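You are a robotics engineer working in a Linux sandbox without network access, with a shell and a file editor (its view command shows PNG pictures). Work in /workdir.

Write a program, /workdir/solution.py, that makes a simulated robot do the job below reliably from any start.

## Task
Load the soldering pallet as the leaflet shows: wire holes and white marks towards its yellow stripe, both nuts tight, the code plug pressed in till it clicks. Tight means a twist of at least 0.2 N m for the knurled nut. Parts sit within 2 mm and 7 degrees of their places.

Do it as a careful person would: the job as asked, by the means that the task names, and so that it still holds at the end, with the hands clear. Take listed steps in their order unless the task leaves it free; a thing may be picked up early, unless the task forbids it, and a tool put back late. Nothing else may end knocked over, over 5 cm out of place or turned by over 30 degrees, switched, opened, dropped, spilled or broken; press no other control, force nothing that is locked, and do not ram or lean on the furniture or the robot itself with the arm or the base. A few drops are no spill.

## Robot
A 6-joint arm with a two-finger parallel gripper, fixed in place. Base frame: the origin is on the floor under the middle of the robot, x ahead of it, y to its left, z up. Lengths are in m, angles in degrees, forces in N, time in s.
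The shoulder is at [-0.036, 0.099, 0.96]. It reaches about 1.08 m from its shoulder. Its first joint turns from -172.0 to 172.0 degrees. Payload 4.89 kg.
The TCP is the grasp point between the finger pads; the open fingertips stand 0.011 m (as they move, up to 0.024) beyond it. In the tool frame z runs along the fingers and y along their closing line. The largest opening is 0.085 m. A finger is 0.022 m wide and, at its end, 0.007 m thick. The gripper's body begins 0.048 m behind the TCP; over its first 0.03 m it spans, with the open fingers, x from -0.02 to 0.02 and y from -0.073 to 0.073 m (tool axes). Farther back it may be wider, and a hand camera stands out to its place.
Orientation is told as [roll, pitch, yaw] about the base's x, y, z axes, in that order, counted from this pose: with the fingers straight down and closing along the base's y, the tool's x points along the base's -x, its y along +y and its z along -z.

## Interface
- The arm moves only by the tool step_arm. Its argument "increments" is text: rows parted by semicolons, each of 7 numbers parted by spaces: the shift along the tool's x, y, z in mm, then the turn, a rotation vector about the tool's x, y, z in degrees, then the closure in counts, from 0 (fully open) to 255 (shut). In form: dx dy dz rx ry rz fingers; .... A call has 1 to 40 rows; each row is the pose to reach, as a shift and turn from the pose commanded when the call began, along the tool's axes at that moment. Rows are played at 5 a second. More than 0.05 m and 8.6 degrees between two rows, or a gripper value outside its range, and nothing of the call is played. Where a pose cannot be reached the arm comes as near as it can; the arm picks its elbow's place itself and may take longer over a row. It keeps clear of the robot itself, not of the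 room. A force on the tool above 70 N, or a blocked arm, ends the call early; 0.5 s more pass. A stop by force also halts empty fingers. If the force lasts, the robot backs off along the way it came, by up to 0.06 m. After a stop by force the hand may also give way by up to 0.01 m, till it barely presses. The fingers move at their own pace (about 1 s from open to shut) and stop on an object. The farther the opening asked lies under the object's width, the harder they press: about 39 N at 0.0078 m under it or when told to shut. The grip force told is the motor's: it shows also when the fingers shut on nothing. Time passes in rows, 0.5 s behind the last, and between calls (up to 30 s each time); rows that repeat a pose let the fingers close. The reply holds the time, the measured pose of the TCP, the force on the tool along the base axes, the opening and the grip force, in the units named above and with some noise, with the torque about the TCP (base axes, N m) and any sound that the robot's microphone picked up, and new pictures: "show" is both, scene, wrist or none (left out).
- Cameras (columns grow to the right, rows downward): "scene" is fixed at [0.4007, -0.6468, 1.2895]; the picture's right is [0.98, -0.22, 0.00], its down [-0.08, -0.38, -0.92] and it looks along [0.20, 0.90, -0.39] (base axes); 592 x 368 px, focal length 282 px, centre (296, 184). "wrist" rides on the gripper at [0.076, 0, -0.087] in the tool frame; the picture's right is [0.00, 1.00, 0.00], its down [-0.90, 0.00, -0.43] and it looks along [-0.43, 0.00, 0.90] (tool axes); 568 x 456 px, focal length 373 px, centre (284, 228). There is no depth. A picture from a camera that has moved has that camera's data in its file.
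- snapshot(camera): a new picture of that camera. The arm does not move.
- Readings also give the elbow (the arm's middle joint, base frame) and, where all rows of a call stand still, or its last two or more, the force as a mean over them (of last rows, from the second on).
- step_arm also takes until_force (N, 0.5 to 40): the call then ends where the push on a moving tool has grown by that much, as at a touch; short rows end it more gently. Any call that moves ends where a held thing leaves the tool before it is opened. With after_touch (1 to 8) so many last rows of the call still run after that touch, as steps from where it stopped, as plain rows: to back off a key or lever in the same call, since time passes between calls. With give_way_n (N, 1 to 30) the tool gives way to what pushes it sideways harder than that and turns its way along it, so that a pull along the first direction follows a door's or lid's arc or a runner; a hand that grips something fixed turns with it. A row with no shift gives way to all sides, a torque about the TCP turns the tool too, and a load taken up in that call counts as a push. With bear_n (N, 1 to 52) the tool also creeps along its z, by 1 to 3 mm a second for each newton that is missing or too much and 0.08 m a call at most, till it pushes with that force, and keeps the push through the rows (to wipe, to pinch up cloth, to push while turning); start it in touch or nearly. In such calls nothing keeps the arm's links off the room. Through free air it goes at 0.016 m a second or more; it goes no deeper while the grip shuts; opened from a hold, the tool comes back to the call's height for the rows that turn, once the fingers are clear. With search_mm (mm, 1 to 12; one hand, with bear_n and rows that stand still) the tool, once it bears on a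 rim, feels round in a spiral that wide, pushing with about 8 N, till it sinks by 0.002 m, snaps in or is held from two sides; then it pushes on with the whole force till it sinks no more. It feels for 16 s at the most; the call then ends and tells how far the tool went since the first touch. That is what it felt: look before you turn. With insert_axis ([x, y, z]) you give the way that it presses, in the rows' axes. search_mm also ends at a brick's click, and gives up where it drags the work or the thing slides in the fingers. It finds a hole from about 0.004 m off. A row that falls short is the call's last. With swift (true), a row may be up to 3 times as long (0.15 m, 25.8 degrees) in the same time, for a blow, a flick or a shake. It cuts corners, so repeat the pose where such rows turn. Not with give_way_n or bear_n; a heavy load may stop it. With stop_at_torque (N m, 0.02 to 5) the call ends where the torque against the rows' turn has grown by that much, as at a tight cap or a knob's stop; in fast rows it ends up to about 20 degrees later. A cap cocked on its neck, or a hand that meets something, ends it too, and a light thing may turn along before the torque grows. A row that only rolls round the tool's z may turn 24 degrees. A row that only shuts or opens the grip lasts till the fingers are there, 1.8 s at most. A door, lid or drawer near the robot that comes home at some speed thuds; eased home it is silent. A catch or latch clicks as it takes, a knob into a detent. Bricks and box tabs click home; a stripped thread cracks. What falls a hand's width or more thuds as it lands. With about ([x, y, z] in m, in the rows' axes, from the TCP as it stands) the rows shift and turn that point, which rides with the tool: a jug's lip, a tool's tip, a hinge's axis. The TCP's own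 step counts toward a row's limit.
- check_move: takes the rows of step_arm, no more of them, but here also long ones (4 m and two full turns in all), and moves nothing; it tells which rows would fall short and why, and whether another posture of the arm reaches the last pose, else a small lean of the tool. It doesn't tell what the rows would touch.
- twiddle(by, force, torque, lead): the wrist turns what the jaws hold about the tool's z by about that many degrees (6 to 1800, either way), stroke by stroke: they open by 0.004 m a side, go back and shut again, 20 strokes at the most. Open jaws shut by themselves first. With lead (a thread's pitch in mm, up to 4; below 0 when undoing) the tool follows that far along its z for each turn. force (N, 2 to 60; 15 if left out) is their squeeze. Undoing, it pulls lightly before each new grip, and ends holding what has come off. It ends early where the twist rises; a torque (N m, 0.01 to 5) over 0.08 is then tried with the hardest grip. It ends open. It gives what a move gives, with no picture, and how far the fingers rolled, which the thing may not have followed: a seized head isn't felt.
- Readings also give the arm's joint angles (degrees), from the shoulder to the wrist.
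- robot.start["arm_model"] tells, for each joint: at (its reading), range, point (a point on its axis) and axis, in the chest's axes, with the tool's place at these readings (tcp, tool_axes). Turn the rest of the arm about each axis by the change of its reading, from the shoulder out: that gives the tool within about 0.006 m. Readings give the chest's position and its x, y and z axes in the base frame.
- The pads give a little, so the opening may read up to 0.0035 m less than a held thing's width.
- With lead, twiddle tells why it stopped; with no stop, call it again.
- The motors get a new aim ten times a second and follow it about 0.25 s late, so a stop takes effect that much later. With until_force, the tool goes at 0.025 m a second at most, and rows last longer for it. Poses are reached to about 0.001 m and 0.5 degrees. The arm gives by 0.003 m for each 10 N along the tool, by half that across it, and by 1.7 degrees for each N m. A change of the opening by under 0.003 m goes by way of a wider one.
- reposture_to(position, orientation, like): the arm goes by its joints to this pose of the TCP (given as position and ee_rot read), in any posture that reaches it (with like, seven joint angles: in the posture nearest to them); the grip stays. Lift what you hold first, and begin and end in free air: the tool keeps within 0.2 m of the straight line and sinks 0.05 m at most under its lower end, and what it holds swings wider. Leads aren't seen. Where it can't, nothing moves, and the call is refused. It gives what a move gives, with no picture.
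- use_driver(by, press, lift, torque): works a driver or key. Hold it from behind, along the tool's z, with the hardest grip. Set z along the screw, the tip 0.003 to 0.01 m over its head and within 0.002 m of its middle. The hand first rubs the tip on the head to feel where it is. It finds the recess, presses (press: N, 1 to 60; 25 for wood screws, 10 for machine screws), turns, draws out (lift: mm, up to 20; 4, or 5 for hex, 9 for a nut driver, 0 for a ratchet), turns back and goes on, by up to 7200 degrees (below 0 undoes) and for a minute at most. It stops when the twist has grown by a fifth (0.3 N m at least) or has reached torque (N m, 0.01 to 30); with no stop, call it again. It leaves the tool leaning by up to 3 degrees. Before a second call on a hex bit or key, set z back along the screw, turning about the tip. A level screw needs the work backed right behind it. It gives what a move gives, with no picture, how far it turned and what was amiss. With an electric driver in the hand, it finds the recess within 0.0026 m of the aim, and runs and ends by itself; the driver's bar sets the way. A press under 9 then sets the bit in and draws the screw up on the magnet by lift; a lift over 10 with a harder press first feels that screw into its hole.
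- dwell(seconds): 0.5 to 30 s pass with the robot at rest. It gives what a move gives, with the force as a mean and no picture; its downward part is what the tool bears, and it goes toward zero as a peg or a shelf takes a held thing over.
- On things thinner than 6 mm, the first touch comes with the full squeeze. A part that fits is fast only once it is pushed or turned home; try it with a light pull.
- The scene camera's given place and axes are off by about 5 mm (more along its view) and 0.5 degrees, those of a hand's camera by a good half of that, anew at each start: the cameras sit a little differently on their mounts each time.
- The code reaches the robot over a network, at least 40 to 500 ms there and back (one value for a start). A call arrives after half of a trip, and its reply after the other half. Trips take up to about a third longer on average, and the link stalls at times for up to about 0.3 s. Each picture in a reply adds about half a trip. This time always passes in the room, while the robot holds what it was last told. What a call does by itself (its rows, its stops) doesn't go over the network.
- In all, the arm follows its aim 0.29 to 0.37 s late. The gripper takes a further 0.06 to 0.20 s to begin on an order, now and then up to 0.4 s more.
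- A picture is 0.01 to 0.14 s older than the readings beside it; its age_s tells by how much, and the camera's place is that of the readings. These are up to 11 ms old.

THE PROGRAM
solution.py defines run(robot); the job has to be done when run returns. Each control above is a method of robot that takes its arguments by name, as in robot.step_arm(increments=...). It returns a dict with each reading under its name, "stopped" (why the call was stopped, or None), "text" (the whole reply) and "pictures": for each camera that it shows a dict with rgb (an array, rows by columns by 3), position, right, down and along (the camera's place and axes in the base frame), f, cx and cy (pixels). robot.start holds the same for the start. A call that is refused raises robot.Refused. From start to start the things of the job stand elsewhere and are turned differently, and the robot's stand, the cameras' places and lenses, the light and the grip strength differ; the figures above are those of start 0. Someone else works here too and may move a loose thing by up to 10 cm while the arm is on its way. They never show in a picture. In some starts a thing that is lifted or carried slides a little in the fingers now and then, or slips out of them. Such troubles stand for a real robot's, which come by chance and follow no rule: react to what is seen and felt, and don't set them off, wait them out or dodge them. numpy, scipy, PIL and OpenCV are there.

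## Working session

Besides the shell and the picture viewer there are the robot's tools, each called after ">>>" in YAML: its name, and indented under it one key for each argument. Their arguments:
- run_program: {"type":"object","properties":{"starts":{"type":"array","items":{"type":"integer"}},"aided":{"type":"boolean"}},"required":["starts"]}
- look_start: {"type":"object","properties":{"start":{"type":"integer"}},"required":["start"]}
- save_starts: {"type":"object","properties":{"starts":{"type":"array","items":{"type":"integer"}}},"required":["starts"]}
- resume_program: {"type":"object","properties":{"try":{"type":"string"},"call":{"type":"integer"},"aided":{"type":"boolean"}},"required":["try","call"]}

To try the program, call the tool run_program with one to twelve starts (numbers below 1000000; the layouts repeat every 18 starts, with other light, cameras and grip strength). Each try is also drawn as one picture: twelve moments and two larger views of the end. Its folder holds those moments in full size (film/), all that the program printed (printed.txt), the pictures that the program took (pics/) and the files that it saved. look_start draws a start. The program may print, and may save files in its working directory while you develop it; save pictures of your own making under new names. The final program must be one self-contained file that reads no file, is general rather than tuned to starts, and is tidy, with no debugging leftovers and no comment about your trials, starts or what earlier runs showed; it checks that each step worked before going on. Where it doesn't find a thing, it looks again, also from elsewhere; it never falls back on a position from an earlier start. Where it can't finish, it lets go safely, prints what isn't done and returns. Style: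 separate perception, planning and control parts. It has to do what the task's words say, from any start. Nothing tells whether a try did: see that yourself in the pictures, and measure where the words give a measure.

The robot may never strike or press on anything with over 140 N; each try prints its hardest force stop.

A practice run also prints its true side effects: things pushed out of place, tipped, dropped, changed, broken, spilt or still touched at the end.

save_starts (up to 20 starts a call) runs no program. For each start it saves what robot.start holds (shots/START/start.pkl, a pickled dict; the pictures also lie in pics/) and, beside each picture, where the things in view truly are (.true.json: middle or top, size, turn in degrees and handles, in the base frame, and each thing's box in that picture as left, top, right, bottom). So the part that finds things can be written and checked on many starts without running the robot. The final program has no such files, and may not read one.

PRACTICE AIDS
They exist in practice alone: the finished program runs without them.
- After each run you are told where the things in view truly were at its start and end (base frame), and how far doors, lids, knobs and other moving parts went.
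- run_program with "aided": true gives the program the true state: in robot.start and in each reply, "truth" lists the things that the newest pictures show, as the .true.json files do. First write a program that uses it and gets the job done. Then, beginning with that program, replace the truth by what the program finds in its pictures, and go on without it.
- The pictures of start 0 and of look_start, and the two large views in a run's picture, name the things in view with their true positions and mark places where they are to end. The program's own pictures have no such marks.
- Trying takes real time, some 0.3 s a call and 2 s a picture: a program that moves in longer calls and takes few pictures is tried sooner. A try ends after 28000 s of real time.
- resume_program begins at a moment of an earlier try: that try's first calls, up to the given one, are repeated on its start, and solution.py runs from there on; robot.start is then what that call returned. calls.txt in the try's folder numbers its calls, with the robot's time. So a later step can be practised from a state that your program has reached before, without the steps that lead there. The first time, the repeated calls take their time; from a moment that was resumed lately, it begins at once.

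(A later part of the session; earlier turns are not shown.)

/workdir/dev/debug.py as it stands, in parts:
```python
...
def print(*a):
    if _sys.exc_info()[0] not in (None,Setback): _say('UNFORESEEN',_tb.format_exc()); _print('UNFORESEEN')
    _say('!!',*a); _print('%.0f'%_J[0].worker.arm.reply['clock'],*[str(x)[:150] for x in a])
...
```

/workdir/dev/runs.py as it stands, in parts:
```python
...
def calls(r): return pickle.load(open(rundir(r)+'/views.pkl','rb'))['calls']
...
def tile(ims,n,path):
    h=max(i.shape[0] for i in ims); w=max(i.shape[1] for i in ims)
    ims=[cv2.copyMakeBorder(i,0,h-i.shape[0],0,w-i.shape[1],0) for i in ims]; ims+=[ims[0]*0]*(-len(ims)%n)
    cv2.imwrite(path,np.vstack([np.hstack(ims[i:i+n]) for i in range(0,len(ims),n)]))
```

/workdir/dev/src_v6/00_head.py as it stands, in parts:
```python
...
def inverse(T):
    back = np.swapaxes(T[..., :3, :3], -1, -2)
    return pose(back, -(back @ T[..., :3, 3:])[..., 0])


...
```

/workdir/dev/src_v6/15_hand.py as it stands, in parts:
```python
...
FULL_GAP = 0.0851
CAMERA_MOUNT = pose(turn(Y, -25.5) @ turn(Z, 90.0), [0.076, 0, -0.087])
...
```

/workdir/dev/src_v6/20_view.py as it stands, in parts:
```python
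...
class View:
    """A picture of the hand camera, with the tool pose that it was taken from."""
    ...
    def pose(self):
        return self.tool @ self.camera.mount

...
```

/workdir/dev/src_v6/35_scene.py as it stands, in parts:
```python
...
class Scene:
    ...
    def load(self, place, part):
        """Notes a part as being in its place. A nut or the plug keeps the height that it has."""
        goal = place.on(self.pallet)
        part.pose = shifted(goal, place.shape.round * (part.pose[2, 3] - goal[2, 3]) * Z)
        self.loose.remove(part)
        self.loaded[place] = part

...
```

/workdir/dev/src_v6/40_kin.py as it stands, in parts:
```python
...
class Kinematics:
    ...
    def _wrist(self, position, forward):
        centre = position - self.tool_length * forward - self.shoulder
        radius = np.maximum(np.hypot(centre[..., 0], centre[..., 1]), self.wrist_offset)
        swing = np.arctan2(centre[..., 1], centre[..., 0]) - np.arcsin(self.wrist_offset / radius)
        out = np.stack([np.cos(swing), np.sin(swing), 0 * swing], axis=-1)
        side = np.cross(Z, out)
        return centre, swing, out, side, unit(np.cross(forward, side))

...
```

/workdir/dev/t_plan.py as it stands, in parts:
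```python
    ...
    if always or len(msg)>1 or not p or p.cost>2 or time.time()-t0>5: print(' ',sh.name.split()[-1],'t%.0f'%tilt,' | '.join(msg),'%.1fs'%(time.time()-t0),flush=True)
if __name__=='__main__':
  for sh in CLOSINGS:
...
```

```bash
cd /workdir; cat dev/src/60* dev/src/70*
```

```text
# ======================================================================================
# Control
# ======================================================================================

class Setback(Exception):
    """A step didn't work out; looking again and trying again may help."""


class Arm:
    """Turns poses into rows, and keeps track of the commanded and the measured pose."""

    def __init__(self, robot):
        self.robot, self.clicks = robot, 0
        self._read(robot.start)
        self.aim = self.pose.copy()
        self.opening = self.gap

    def _read(self, reply):
        self.reply = reply
        rotation = Rotation.from_euler("xyz", reply["ee_rot"], degrees=True).as_matrix()
        self.pose = pose(rotation @ np.diag([-1.0, 1.0, -1.0]), reply["position"])
        self.gap = reply["finger_gap"]
        self.roll = reply["joint angles"][-1]
        self.clicks += any(word in str(reply.get("heard")) for word in ("click", "snap"))

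    def _call(self, control, **arguments):
        try:
            self._read(getattr(self.robot, control)(**arguments))
        except self.robot.Refused as refusal:
            raise Setback(f"the robot refused a move ({refusal})") from None

    def _rows(self, poses):
        counts = int(np.clip(round(255 * (1 - self.opening / FULL_GAP)), 0, 255))
        steps = inverse(self.aim) @ np.asarray(poses)
        numbers = np.c_[steps[:, :3, 3] / MM,
                        Rotation.from_matrix(steps[:, :3, :3]).as_rotvec(degrees=True)]
        return "; ".join(" ".join(f"{v:.3f}" for v in row) + f" {counts}" for row in numbers)

    def play(self, poses, **options):
        """Runs through the poses. False if the robot stopped or fell short."""
        poses = np.asarray(poses)
        for first in range(0, len(poses), 40):
            rows = poses[first:first + 40]
            self._call("step_arm", increments=self._rows(rows), **options)
            if (self.reply["stopped"] or "bear_n" in options or distance(self.pose, rows[-1]) > 0.005
                    or turn_between(self.pose, rows[-1]) > 2):
                self.aim = self.pose.copy()
                return False
            self.aim = rows[-1].copy()
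        return True

    def slide(self, goal, step=0.02, spin=6.0, **options):
        """Moves in a straight line, in rows of the given length and turn."""
        count = int(np.ceil(max(distance(self.aim, goal) / step, turn_between(self.aim, goal) / spin, 1)))
        return self.play(blend(self.aim, goal, np.arange(1, count + 1) / count), **options)

    def feel(self, goal, step=3 * MM, force=4.0):
        """Moves slowly in a straight line. True if something was met on the way."""
        met = not self.slide(goal, step, until_force=force) and bool(self.reply["stopped"])
        if met and "blocked" in self.reply["stopped"]:
            raise Setback("the arm itself has met something")
        return met

    def settle(self, goal, within=0.3 * MM):
        """Takes out what is left between the measured pose and the goal, in free air."""
        for _ in range(3):
            if distance(self.pose, goal) < within and turn_between(self.pose, goal) < 0.3:
                break
            self.aim = self.pose.copy()
            if not self.slide(goal, 0.01):
                break
        self.aim = self.pose.copy()

    def bear(self, force, **options):
        """Pushes straight down with that force."""
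        self.play([self.aim] * 4, bear_n=force, insert_axis=list(-self.aim[2, :3]), **options)

    def ease_off(self):
        """Backs off upwards till the hand barely presses."""
        for _ in range(4):
            push = self.reply["wrist_force"][2]
            if push > 3:
                self.slide(shifted(self.aim, 0.33 * MM * push * Z))
            self.aim = self.pose.copy()

    def spin(self, by, step=23.0, **options):
        """Rolls the tool about its z, in rows of the given turn. Gives how far it rolled."""
        before, count = self.roll, int(abs(by) / step) + 1
        self.play(self.aim @ pose(turn(Z, np.r_[1:count + 1, count] * by / count)), **options)
        return self.roll - before

    def set_opening(self, opening):
        self.opening = float(np.clip(opening, 0, FULL_GAP))
        self.play([self.aim])

    def picture(self):
        self.play([self.aim], show="wrist")
        return self.reply["pictures"]["wrist"]


CRUISE = TABLE + 0.045      # the hand stays above this on its way, in case a thing has been moved
SQUEEZE = 8 * MM            # how far under a part's width the fingers are told to close
PITCH = 1.0 * MM            # of the studs' thread
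THREAD_START = 6.0 * MM     # how far over its seat a nut meets the thread
SLACK = 0.7 * MM            # how far over its seat a nut waits till both are on
SNUG, TIGHT, FIRM = 0.14, 0.22, 0.35    # twists of a nut in N m: on the bar, enough, and aimed at
NUT_WIDTH = 2 * NUT.high[0]
ROLL_RANGE = 168.0          # how far the last joint is turned either way


class Worker:
    """The robot's skills: going, looking, picking up, setting down and fitting."""

    def __init__(self, robot, scene):
        self.arm, self.scene, self.camera = Arm(robot), scene, Camera()
        self.mover = Mover(Kinematics(robot.start))
        scene_camera = pose(position=robot.start["pictures"]["scene"]["position"])
        self.fixed = [Obstacle(scene_camera, np.full(3, 0.05))]
        self.planner = Planner(self.mover, self.fixed)
        self.held = self.plan = None    # the part in the fingers, in the tool frame, and its plan

    # ---- Going and looking

    def obstacles(self):
        floor = floor_at(CRUISE if self.scene.leaflets else TABLE + 0.3)
        return obstacles_of(self.scene.things) + self.fixed + [floor]

    def route(self, goal):
        load = apply(self.held.pose, self.held.shape.edges.points[::4]) if self.held else None
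        gap = max(self.arm.gap, self.arm.opening)
        return self.mover.route(self.arm.aim, goal, gap, self.obstacles(), load)

    def travel(self, goal):
        for _ in range(3):
            rows = self.route(goal)
            if rows is None:
                break
            if self.arm.play(rows):
                return
            if self.arm.reply["stopped"]:
                self.check_grip()
                raise Setback("the arm was stopped on its way")
        raise Setback("there is no free way for the arm")

    def rise(self):
        """Takes the open hand up, if it is down among the things."""
        if self.arm.aim[2, 3] < TABLE + 0.11:
            self.arm.slide(shifted(self.arm.aim, RISES[-1] * way_out(self.arm.aim)), 0.012)

    def view(self):
        return View(self.arm.picture(), self.arm.pose, self.arm.gap, self.camera)

    def look(self, target, directions, reach, above=8.0, costs=0.0):
        """A view of the target along the cheapest of the directions that can be had; or None."""
        self.arm.opening = FULL_GAP
        tools = np.array([self.mover.viewpoints(target, way, reach, above) for way in directions])
        costs = (np.reshape(costs, (-1, 1)) + 0.3 * self.mover.effort(self.arm.aim, tools)
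                 + angle(tools[..., :3, 2], -Z)).ravel()
        tools, obstacles = tools.reshape(-1, 4, 4), self.obstacles()

        def blocked(some):
            return np.where(self.mover.room(tools[some], FULL_GAP, obstacles) > 4 * MM, 0, np.inf)

        for _, i in islice(ranked(costs, blocked), 12):
            if self.route(tools[i]) is not None:
                self.travel(tools[i])
                return self.view()
        return None

    def look_around(self, thing, count, views=(), slant=33):
        """The given views of a thing and so many more, from directions far apart."""
        reach = 0.27 if thing.shape.radius > 0.1 else 0.185
        angles = np.array(list(product(np.arange(0, 360, 20), (slant, slant - 18, slant + 12))))
        directions = np.array([looking(*pair) for pair in angles])
        points = apply(thing.pose, thing.shape.bulk.corners)
        screens = near(self.scene.without(thing), thing.centre, reach)
        hidden = np.array([np.mean(np.any([other.hides(points, thing.centre - reach * way)
                                           for other in screens], axis=0)) for way in directions])
        views = list(views)
        for _ in range(count):
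            apart = np.min([np.full(len(directions), 55.0)]
                           + [angle(directions, thing.centre - view.eye) for view in views], axis=0)
            costs = 150 * hidden - 3 * apart + 2 * np.abs(angles[:, 1] - slant)
            view = self.look(thing.centre, directions, reach, costs=costs)
            views += [view] if view else []
        if not views:
            raise Setback(f"the {thing.shape.name} can't be looked at")
        return views

    def follow_pallet(self, views):
        if not self.scene.follow_pallet(views, [self.carried()] if self.held else []):
            raise Setback("the pallet is no longer where it was")

    # ---- Holding

    def carried(self):
        """The held part, at its place in the room."""
        return replace(self.held, pose=self.arm.pose @ self.held.pose)

    def holding(self):
        return self.arm.gap > self.plan.width - SQUEEZE / 2

    def check_grip(self):
        if self.held and not self.holding():
            raise Setback(f"the {self.held.shape.name} has slipped out of the fingers")

    def check_hold(self):
        """Looks how the part sits in the fingers. Gives the view."""
        view = self.view()
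        self.check_grip()
        fit = find_in_hand(self.held, view)
        if fit.edges > 0.5:
            self.held.pose = fit.pose
        return view

    def tool_for(self, part_pose, rise=0.0):
        return shifted(part_pose, rise * Z) @ inverse(self.held.pose)

    def reach_down(self, tool, part):
        """Lowers the open fingers round a part, ready to stop at a touch."""
        arm, out = self.arm, way_out(tool)
        arm.settle(shifted(tool, RISES[-1] * out), within=MM)
        if arm.feel(shifted(tool, 2 * MM * out), 4 * MM) and distance(arm.pose, tool) > 3 * MM:
            raise Setback(f"the fingers met something on the way to the {part.shape.name}")
        arm.settle(tool, within=0.35 * MM)

    def skim(self, width):
        """Closes the fingers along the surface that a flat part lies on."""
        arm = self.arm
        arm.set_opening(width + 2 * PLAYS[-1])
        arm.feel(shifted(arm.aim, -5 * MM * way_out(arm.aim)), 1.2 * MM, 2.5)
        arm.bear(4)
        arm.opening = width - SQUEEZE
        arm.bear(4)
        arm.ease_off()

    def grasp(self, part, plan):
        """Closes the fingers on the part that they are round."""
        arm = self.arm
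        if plan.skims:
            self.skim(plan.width)
        else:
            arm.set_opening(plan.width - SQUEEZE)
        if not -SQUEEZE / 2 < arm.gap - plan.width < 1.5 * MM:
            arm.set_opening(plan.width + 2 * plan.play)
            raise Setback(f"the fingers didn't close on the {part.shape.name} as they should")
        planned, measured = inverse(plan.grip), inverse(arm.pose) @ plan.start
        self.held = Thing(part.shape, shifted(planned, (measured - planned)[:3, 3] * [1, 0, 1]), part.merit)
        self.plan = plan
        self.scene.loose.remove(part)

    def lift(self):
        """Lifts the held part clear of the things. One that is stuck is let go."""
        arm, name = self.arm, self.held.shape.name
        start, out = arm.aim, way_out(arm.aim)
        if arm.feel(shifted(start, 0.02 * out), force=7):
            self.check_grip()
            self.let_go(self.plan.play)
            raise Setback(f"the {name} didn't come free")
        arm.slide(shifted(start, RISES[-1] * out), 0.012)
        self.check_grip()

    def pick_up(self, part, plan):
        tool = plan.start @ plan.grip
        self.arm.opening = plan.width + 2 * plan.play
        try:
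            self.travel(shifted(tool, RISES[-1] * way_out(tool)))
            if not still_there(part, [self.view()], self.scene.screens(part), 2.5 * MM):
                raise Setback(f"the {part.shape.name} is no longer where it was")
            self.reach_down(tool, part)
            self.grasp(part, plan)
            self.lift()
        except Setback:
            self.planner.failures.append(tool)
            raise

    def let_go(self, play):
        """Opens the fingers, and notes the part as lying there. Gives the part."""
        part, self.held = self.carried(), None
        self.scene.loose.append(part)
        self.arm.set_opening(self.plan.width + 2 * play)
        return part

    def set_down(self, end, play):
        """Lowers the held part onto a surface and lets go. Gives the part."""
        arm = self.arm
        self.travel(self.tool_for(end, RISES[-1]))
        self.check_hold()
        touched = (arm.feel(self.tool_for(end, 8 * MM))
                   or arm.feel(self.tool_for(end, -8 * MM), 1.2 * MM, 2.5))
        self.check_grip()
        if not touched:
            raise Setback("there was nothing to set the part down on")
        arm.slide(shifted(arm.aim, 0.4 * MM * Z))
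        part = self.let_go(play)
        part.pose = toppled(part)
        if drag_out(arm.aim).any():
            arm.feel(shifted(arm.aim, drag_out(arm.aim) + MM * Z), force=8)
        self.rise()
        return part

    # ---- Fitting

    def bring_to(self, place):
        """Carries the held part to just over its place. Gives its pose when seated."""
        arm, scene = self.arm, self.scene
        twin = inverse(self.plan.pallet) @ self.plan.end
        high = max(place.entry + 0.02, CRUISE + 0.02 - self.plan.end[2, 3])
        self.travel(self.tool_for(scene.pallet.pose @ twin, high))
        self.follow_pallet([self.check_hold()])
        seat = scene.pallet.pose @ twin
        if place.shape is NUT and angle(self.held.pose[:3, 2], -Z) > 3:
            raise Setback("the nut has turned in the fingers")
        if arm.feel(self.tool_for(seat, place.entry + 5 * MM), 4 * MM):
            self.check_grip()
            raise Setback(f"something is in the way of the {place.shape.name}")
        self.check_hold()
        arm.settle(self.tool_for(seat, place.entry + 3 * MM))
        return seat

    def height_over(self, seat):
        """How far the held part is above that pose."""
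        return self.carried().pose[2, 3] - seat[2, 3]

    def touch_down(self, seat, force=4.0):
        """Lowers the held part till it meets something. Gives its height over the seat."""
        depth = self.height_over(seat) + 3 * MM
        self.arm.feel(shifted(self.arm.aim, -depth * Z), 1.2 * MM, force)
        self.check_grip()
        return self.height_over(seat)

    def push(self, force, **options):
        """Pushes the held part down, and eases off again."""
        self.arm.bear(force, **options)
        self.arm.ease_off()
        self.check_grip()

    def lower_into(self, place, seat):
        """Lowers the held part, feeling for the opening. True if it went in."""
        first = self.touch_down(seat)
        entered = max(3.5 * MM, first - 0.6 * place.entry)
        if first > 1.2 * MM:
            self.push(8)
        for limit in (entered - MM, entered):
            if self.height_over(seat) > limit:
                self.push(10, search_mm=4)
        return self.height_over(seat) < entered

    def start_nut(self, place, seat):
        """Turns the held nut onto its stud. True if it then withstands a light pull."""
        arm = self.arm
        self.touch_down(seat, force=3.0)
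        angles = np.arange(8.0, min(ROLL_RANGE - arm.roll, 321), 8)
        arm.play([turned(arm.aim, turn(-Z, by), self.carried().centre) for by in angles], bear_n=3)
        arm.slide(shifted(arm.aim, MM * Z))
        caught = arm.feel(shifted(arm.aim, 6 * MM * Z), 1.2 * MM, 4.0)
        self.check_grip()
        if not caught:
            return False
        arm.aim = arm.pose.copy()
        error = THREAD_START - PITCH * angles[-1] / 360 - self.height_over(seat)
        self.held.pose = inverse(arm.pose) @ shifted(self.carried().pose, error * Z)
        return True

    def press_in(self, place, seat):
        """Presses the held plug into its socket till it clicks. True if it is in the socket."""
        arm, clicks = self.arm, self.arm.clicks
        if self.touch_down(seat) > place.entry - 2 * MM:
            arm.bear(8, search_mm=3)
        for force in (8, 12, 16, 20):
            if arm.clicks == clicks and self.height_over(seat) > -3 * MM:
                arm.bear(force)
        arm.ease_off()
        self.check_grip()
        self.held.fast = arm.clicks > clicks
        return self.held.fast or self.height_over(seat) < place.entry - 3 * MM

    def fit(self, place):
        """Puts the held part into its place and lets go. Gives the part."""
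        insert = {NUT: self.start_nut, PLUG: self.press_in}.get(place.shape, self.lower_into)
        for _ in range(2):
            seat = self.bring_to(place)
            if insert(place, seat):
                part = self.let_go(self.plan.end_play)
                if place.shape is NUT:
                    self.run_down(part, seat)
                self.rise()
                return part
            self.lift()
        raise Setback(f"the {place.shape.name} doesn't go in")

    # ---- Making fast

    def reach_nut(self, nut):
        """Puts the open fingers round a nut that is on its stud."""
        plan = self.planner.around_nut(nut, self.scene.without(nut))
        if not plan:
            raise Setback("the fingers can't get at the nut")
        tool, before = plan.start @ plan.grip, self.scene.pallet.pose
        self.arm.opening = plan.width + 2 * plan.play
        self.travel(shifted(tool, RISES[-1] * Z))
        self.follow_pallet([self.view()])
        self.reach_down(self.scene.pallet.pose @ inverse(before) @ tool, nut)

    def stroke(self, by, torque, step=23.0):
        """Winds the open fingers back, grips the nut, turns it and lets go.

        Gives how far the fingers rolled, and whether the twist rose to that torque."""
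        arm = self.arm
        if arm.roll + by > ROLL_RANGE:
            arm.spin(max(ROLL_RANGE - by, -ROLL_RANGE) - arm.roll)
        arm.set_opening(0.0)
        gripped = abs(arm.gap - NUT_WIDTH) < 3 * MM
        rolled = arm.spin(min(by, ROLL_RANGE - arm.roll), step, stop_at_torque=torque) if gripped else 0
        resisted = "torque" in str(arm.reply["stopped"])
        arm.set_opening(NUT_WIDTH + 8 * MM)
        if not gripped:
            raise Setback("the nut is not between the fingers")
        return rolled, resisted

    def screw(self, nut, seat, by):
        """Turns the nut between the open fingers so far down, or till it meets the bar. True then."""
        arm = self.arm
        arm.settle(shifted(arm.aim, (seat[2, 3] + 3.5 * MM + fingertip(NUT_WIDTH) - arm.aim[2, 3]) * Z), MM)
        strokes = int(np.ceil(by / (2 * ROLL_RANGE)))
        for _ in range(strokes):
            rolled, resisted = self.stroke(by / strokes, SNUG)
            nut.pose = shifted(nut.pose, -PITCH * rolled / 360 * Z)
            if resisted:
                return True
        return False

    def run_down(self, nut, seat):
        """Turns the nut between the open fingers down its stud, but leaves it loose.

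        Tightened alone, it would lever the bar's other end up off its stud."""
        self.screw(nut, seat, 360 * (nut.pose[2, 3] - seat[2, 3] - SLACK) / PITCH)

    def tighten(self, nut, seat):
        """Turns a nut home. If the fingers slip before it is firm, tests that it is tight."""
        self.reach_nut(nut)
        tight = self.screw(nut, seat, 1300) and (
            self.stroke(200, FIRM, step=8)[1] or any(self.stroke(40, TIGHT, step=8)[1] for _ in range(3)))
        self.rise()
        if not tight:
            raise Setback("the nut doesn't get tight")
        nut.pose = seat

    def press_home(self, plug, seat):
        """Presses on the plug's top with shut fingers. True if it clicks or is all the way in."""
        arm, clicks = self.arm, self.arm.clicks
        top = apply(seat, PLUG.high[2] * Z)
        tools = pose(turn(Z, np.arange(0.0, 360, 30)) @ turn(X, 180.0), top + fingertip(0) * Z)
        tool = tools[np.argmin(self.mover.effort(arm.aim, tools))]
        arm.opening = 0.0
        self.travel(shifted(tool, (plug.pose[2, 3] - seat[2, 3] + 0.02) * Z))
        if arm.feel(shifted(tool, -3 * MM * Z), 1.5 * MM):
            for force in (10, 20, 30):
                if arm.clicks == clicks:
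                    arm.bear(force)
        home = arm.clicks > clicks or abs(arm.pose[2, 3] - tool[2, 3]) < MM
        arm.ease_off()
        self.rise()
        return home
```

```bash
cd /workdir; cat dev/src/15*; python3 - <<'E'
import json,glob,os,re
c={}
for l in open('runs/024_start123/calls.txt'):
    p=l.split(); c[int(p[0])]=(float(p[1]),p[3])
fs=sorted(glob.glob('runs/024_start123/pics/*_wrist.json'),key=lambda f:int(os.path.basename(f).split('_')[0]))
out=[]
for i,f in enumerate(fs[:190]):
    n=int(os.path.basename(f).split('_')[0]); d=json.load(open(f))
    import numpy as np
    p=np.array(d['position']); a=np.array(d['along']); t=p+a*(0.76-p[2])/a[2]
    out.append('%d:c%d t%.0f z%.2f>(%.2f,%.2f)'%(i,n,c.get(n,(0,))[0],p[2],t[0],t[1]))
print(' | '.join(out))
E
```

```text
# ---- The hand ------------------------------------------------------------------------

FULL_GAP = 0.0851
CAMERA_MOUNT = pose(turn(Y, -25.5) @ turn(Z, 90.0), [0.076, 0, -0.087])


def fingertip(gap):
    """How far the fingertips stand beyond the TCP; they swing back as they open."""
    link = 0.057
    return 0.0243 - 0.94 * (link - np.sqrt(link ** 2 - max(gap / 2 - 0.0046, 0) ** 2))


def finger_boxes(gap):
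    """Pad, back and knuckle of both fingers, as (low, high) corners in the tool frame."""
    tip, boxes = fingertip(gap), []
    for half_width, inner, outer, near, far in ((11, 0, 7.3, 0, 38), (8, 7, 13, 5, 40),
                                                (19.5, 0, 24, 38, 62)):
        for side in (-1, 1):
            ys = sorted(side * (gap / 2 + y * MM) for y in (inner, outer))
            boxes.append((np.array([-half_width * MM, ys[0], tip - far * MM]),
                          np.array([half_width * MM, ys[1], tip - near * MM])))
    return boxes


def box_spheres(low, high, spacing):
    """A box as spheres (x, y, z, radius): large ones that fill it, and points on its edges."""
    def grid(a, b):
        return np.array(list(product(*[np.linspace(p, q, int(np.ceil((q - p) / spacing - 1e-6)) + 1)
                                       for p, q in zip(a, b)])))
    low, high = np.asarray(low), np.asarray(high)
    radius = (high - low).min() / 2
    inner, outer = grid(low + radius, high - radius), grid(low, high)
    outer = outer[np.sum(np.isclose(outer, low) | np.isclose(outer, high), axis=1) >= 2]
    return np.vstack([np.c_[inner, np.full(len(inner), radius)], np.c_[outer, np.zeros(len(outer))]])


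@lru_cache(maxsize=200)
def hand_spheres(gap):
    """The hand as spheres in the tool frame, finest at the fingertips."""
    boxes = finger_boxes(gap) + [([-0.02, -0.037, -0.078], [0.02, 0.037, -0.048])]
    spheres = [box_spheres(low, high, spacing) for (low, high), spacing in
               zip(boxes, (0.0055, 0.0055, 0.009, 0.009, 0.02, 0.02, 0.025))]
    shut = 1 - gap / FULL_GAP
    link = np.linspace([gap / 2 + 0.0257, fingertip(gap) - 0.0574],
                       [0.062 - 0.0065 * shut ** 2, -0.094 + 0.024 * shut], 5)
    spheres += [[x, side * y, z, 0.007] for (y, z), x, side in product(link, (-0.008, 0.008), (-1, 1))]
    spheres += [[0, 0, z, 0.046] for z in np.arange(-0.105, -0.25, -0.027)]
    spheres += [[0.081, 0, -0.097, 0.024], [0.055, 0, -0.11, 0.016], [-0.04, 0, -0.105, 0.028]]
    return np.vstack(spheres)


0:c0 t0 z1.07>(0.39,0.37) | 1:c3 t4 z1.23>(0.67,0.33) | 2:c6 t11 z1.10>(0.60,0.52) | 3:c8 t14 z1.10>(0.60,0.36) | 4:c11 t18 z1.10>(0.61,0.19) | 5:c13 t22 z1.10>(0.61,0.03) | 6:c16 t27 z1.08>(0.79,0.01) | 7:c18 t31 z1.08>(0.79,0.20) | 8:c21 t36 z1.08>(0.79,0.37) | 9:c23 t40 z1.08>(0.78,0.54) | 10:c26 t49 z1.00>(0.71,0.34) | 11:c29 t53 z0.96>(0.69,0.38) | 12:c31 t88 z0.93>(0.73,0.33) | 13:c34 t97 z0.96>(0.67,0.29) | 14:c37 t107 z0.99>(0.65,0.32) | 15:c40 t113 z0.91>(0.78,0.56) | 16:c43 t118 z0.91>(0.77,0.61) | 17:c45 t124 z0.91>(0.79,0.59) | 18:c48 t129 z0.91>(0.77,0.58) | 19:c59 t146 z0.91>(0.65,0.42) | 20:c62 t157 z0.87>(0.65,0.39) | 21:c73 t178 z0.92>(0.65,0.42) | 22:c75 t182 z0.91>(0.56,0.58) | 23:c78 t187 z0.91>(0.55,0.54) | 24:c80 t189 z0.91>(0.61,0.56) | 25:c83 t194 z0.93>(0.57,0.56) | 26:c95 t226 z0.93>(0.65,0.34) | 27:c97 t231 z0.89>(0.65,0.32) | 28:c110 t251 z0.93>(0.65,0.34) | 29:c112 t256 z0.91>(0.51,0.50) | 30:c115 t260 z0.91>(0.51,0.47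) | 31:c117 t263 z0.91>(0.55,0.49) | 32:c120 t272 z0.92>(0.53,0.48) | 33:c130 t312 z0.92>(0.65,0.26) | 34:c132 t314 z0.89>(0.65,0.25) | 35:c143 t342 z0.93>(0.65,0.27) | 36:c146 t348 z0.90>(0.64,0.53) | 37:c148 t356 z0.90>(0.61,0.50) | 38:c150 t362 z0.90>(0.65,0.49) | 39:c154 t369 z0.86>(0.63,0.53) | 40:c167 t393 z0.95>(0.66,0.58) | 41:c175 t408 z0.92>(0.62,0.60) | 42:c177 t413 z0.92>(0.59,0.56) | 43:c179 t420 z0.92>(0.65,0.54) | 44:c182 t426 z0.93>(0.63,0.57) | 45:c192 t446 z0.92>(0.69,0.40) | 46:c194 t448 z0.88>(0.69,0.42) | 47:c205 t477 z0.93>(0.69,0.40) | 48:c207 t480 z0.91>(0.46,0.47) | 49:c209 t482 z0.91>(0.49,0.50) | 50:c211 t487 z0.91>(0.44,0.52) | 51:c214 t490 z0.92>(0.46,0.50) | 52:c224 t507 z0.92>(0.69,0.33) | 53:c227 t512 z0.88>(0.69,0.35) | 54:c234 t529 z0.93>(0.69,0.33) | 55:c236 t534 z0.91>(0.79,0.27) | 56:c238 t539 z0.91>(0.75,0.28) | 57:c241 t547 z0.91>(0.79,0.31) | 58:c243 t549 z0.92>(0.78,0.29) | 59:c256 t575 z0.92>(0.69,0.27) | 60:c258 t580 z0.89>(0.69,0.25) | 61:c265 t594 z0.93>(0.69,0.27) | 62:c267 t601 z0.96>(0.67,0.38) | 63:c269 t610 z0.93>(0.73,0.35) | 64:c272 t616 z0.96>(0.67,0.29) | 65:c274 t618 z0.91>(0.53,0.32) | 66:c276 t622 z0.91>(0.57,0.33) | 67:c278 t632 z0.91>(0.54,0.37) | 68:c280 t638 z0.92>(0.55,0.34) | 69:c292 t681 z0.91>(0.67,0.41) | 70:c294 t686 z0.89>(0.66,0.41) | 71:c302 t698 z0.94>(0.68,0.41) | 72:c304 t701 z0.91>(0.58,0.19) | 73:c306 t707 z0.91>(0.54,0.21) | 74:c308 t711 z0.91>(0.59,0.23) | 75:c310 t717 z0.94>(0.55,0.27) | 76:c321 t737 z0.84>(0.67,0.74) | 77:c329 t754 z0.90>(0.64,0.56) | 78:c331 t760 z0.90>(0.63,0.53) | 79:c333 t766 z0.90>(0.60,0.53) | 80:c336 t769 z0.93>(0.64,0.54) | 81:c353 t806 z1.23>(0.74,0.34) | 82:c355 t808 z0.96>(0.68,0.38) | 83:c357 t811 z1.07>(0.62,0.52) | 84:c360 t827 z1.07>(0.62,0.38) | 85:c362 t832 z1.06>(0.74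,0.37) | 86:c364 t835 z1.06>(0.74,0.51) | 87:c366 t840 z0.96>(0.68,0.38) | 88:c368 t845 z0.93>(0.73,0.35) | 89:c370 t854 z0.96>(0.67,0.29) | 90:c372 t856 z0.91>(0.53,0.39) | 91:c374 t861 z0.91>(0.56,0.42) | 92:c376 t863 z0.91>(0.53,0.45) | 93:c379 t869 z0.92>(0.53,0.42) | 94:c393 t892 z1.23>(0.74,0.34) | 95:c395 t895 z0.96>(0.68,0.38) | 96:c397 t898 z1.07>(0.66,0.35) | 97:c399 t901 z1.07>(0.65,0.21) | 98:c402 t905 z1.06>(0.77,0.23) | 99:c404 t908 z1.06>(0.76,0.35) | 100:c406 t912 z0.96>(0.68,0.38) | 101:c408 t916 z0.93>(0.73,0.35) | 102:c410 t919 z0.96>(0.67,0.29) | 103:c412 t930 z0.94>(0.67,0.28) | 104:c414 t935 z0.94>(0.72,0.34) | 105:c416 t940 z0.94>(0.64,0.37) | 106:c419 t952 z0.93>(0.70,0.34) | 107:c429 t974 z0.91>(0.67,0.34) | 108:c431 t977 z0.89>(0.66,0.34) | 109:c438 t988 z0.93>(0.68,0.34) | 110:c440 t990 z1.10>(0.60,0.57) | 111:c442 t994 z1.10>(0.60,0.43) | 112:c444 t997 z1.10>(0.60,0.29) | 113:c446 t1000 z1.10>(0.60,0.14) | 114:c449 t1012 z1.10>(0.60,-0.02) | 115:c451 t1017 z1.08>(0.78,-0.03) | 116:c453 t1022 z1.08>(0.78,0.12) | 117:c455 t1028 z1.08>(0.78,0.28) | 118:c457 t1034 z1.08>(0.78,0.44) | 119:c459 t1039 z1.08>(0.78,0.59) | 120:c461 t1042 z0.92>(0.67,0.34) | 121:c463 t1045 z0.92>(0.71,0.38) | 122:c465 t1049 z0.92>(0.65,0.40) | 123:c467 t1056 z1.23>(0.75,0.33) | 124:c470 t1062 z0.96>(0.68,0.38) | 125:c472 t1067 z1.07>(0.64,0.50) | 126:c474 t1076 z1.07>(0.64,0.37) | 127:c476 t1082 z1.06>(0.76,0.36) | 128:c478 t1085 z1.06>(0.76,0.50) | 129:c480 t1088 z1.07>(0.57,0.55) | 130:c482 t1091 z1.07>(0.58,0.39) | 131:c484 t1094 z1.07>(0.57,0.23) | 132:c486 t1102 z1.07>(0.56,0.07) | 133:c488 t1105 z1.07>(0.56,-0.09) | 134:c490 t1108 z1.06>(0.76,-0.09) | 135:c492 t1111 z1.06>(0.76,0.07) | 136:c494 t1114 z1.06>(0.76,0.23) | 137:c497 t1120 z1.06>(0.75,0.38) | 138:c499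 t1123 z1.06>(0.73,0.55) | 139:c501 t1126 z0.93>(0.64,0.34) | 140:c503 t1129 z0.93>(0.71,0.36) | 141:c505 t1141 z0.93>(0.66,0.42) | 142:c507 t1144 z1.23>(0.75,0.33) | 143:c509 t1147 z0.95>(0.68,0.38) | 144:c511 t1150 z1.10>(0.67,0.48) | 145:c513 t1154 z1.10>(0.68,0.32) | 146:c515 t1156 z1.08>(0.78,0.30) | 147:c517 t1160 z1.08>(0.78,0.44) | 148:c520 t1164 z0.92>(0.71,0.36) | 149:c522 t1168 z0.92>(0.69,0.41) | 150:c524 t1173 z0.92>(0.64,0.36) | 151:c526 t1179 z1.23>(0.75,0.34) | 152:c528 t1184 z0.96>(0.68,0.38) | 153:c530 t1190 z1.07>(0.64,0.50) | 154:c532 t1197 z1.07>(0.64,0.36) | 155:c534 t1202 z1.06>(0.76,0.35) | 156:c536 t1206 z1.06>(0.76,0.49) | 157:c538 t1208 z1.07>(0.57,0.55) | 158:c540 t1211 z1.07>(0.58,0.39) | 159:c542 t1214 z1.07>(0.57,0.23) | 160:c544 t1223 z1.07>(0.56,0.07) | 161:c547 t1228 z1.07>(0.56,-0.09) | 162:c549 t1231 z1.06>(0.76,-0.09) | 163:c551 t1234 z1.06>(0.76,0.07) | 164:c553 t1238 z1.06>(0.76,0.23) | 165:c555 t1242 z1.06>(0.74,0.39) | 166:c557 t1244 z1.06>(0.73,0.54) | 167:c559 t1247 z1.10>(0.60,0.58) | 168:c561 t1250 z1.10>(0.60,0.43) | 169:c563 t1265 z1.10>(0.60,0.28) | 170:c565 t1268 z1.10>(0.60,0.14) | 171:c567 t1271 z1.10>(0.60,-0.02) | 172:c569 t1274 z1.08>(0.78,-0.03) | 173:c571 t1277 z1.08>(0.78,0.12) | 174:c573 t1280 z1.08>(0.78,0.29) | 175:c575 t1283 z1.08>(0.78,0.45) | 176:c577 t1286 z1.08>(0.78,0.59) | 177:c580 t1291 z0.92>(0.68,0.33) | 178:c582 t1294 z0.92>(0.71,0.38) | 179:c584 t1303 z0.92>(0.65,0.40) | 180:c586 t1308 z1.23>(0.75,0.34) | 181:c588 t1313 z0.96>(0.68,0.38) | 182:c590 t1321 z1.07>(0.64,0.50) | 183:c592 t1326 z1.07>(0.64,0.36) | 184:c594 t1330 z1.06>(0.76,0.35) | 185:c596 t1332 z1.06>(0.76,0.49) | 186:c598 t1335 z1.07>(0.57,0.55) | 187:c600 t1338 z1.07>(0.57,0.39) | 188:c602 t1347 z1.07>(0.57,0.23) | 189:c604 t1350 z1.07>(0.56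,0.07)
```

```bash
cd /workdir; cat > dev/p123.py <<'E'
from runs import *
import json
RUN='024_start123'
def files(run=RUN): return sorted(glob.glob('/workdir/runs/%s/pics/*_wrist.json'%run),key=lambda f:int(os.path.basename(f).split('_')[0]))
def pview(f,cam,gap=FULL_GAP):
    d=json.load(open(f)); d['rgb']=cv2.imread(f[:-5]+'.png')[...,::-1]
    R=np.array([d['right'],d['down'],d['along']]).T; u,_,vt=np.linalg.svd(R)
    return View(d,pose(u@vt,d['position'])@inverse(CAMERA_MOUNT),gap,cam)
if __name__=='__main__':
    F=files(); ims=[]
    for i in map(int,sys.argv[2:]):
        im=cv2.imread(F[i][:-5]+'.png'); cv2.putText(im,str(i),(5,25),0,.9,(0,255,255),2); ims.append(im)
    tile(ims,3,sys.argv[1])
E
cd dev; python3 p123.py /tmp/a.png 80 82 88 100 101 102 103 104 105 106 107 109
```

```text
(no output)
```

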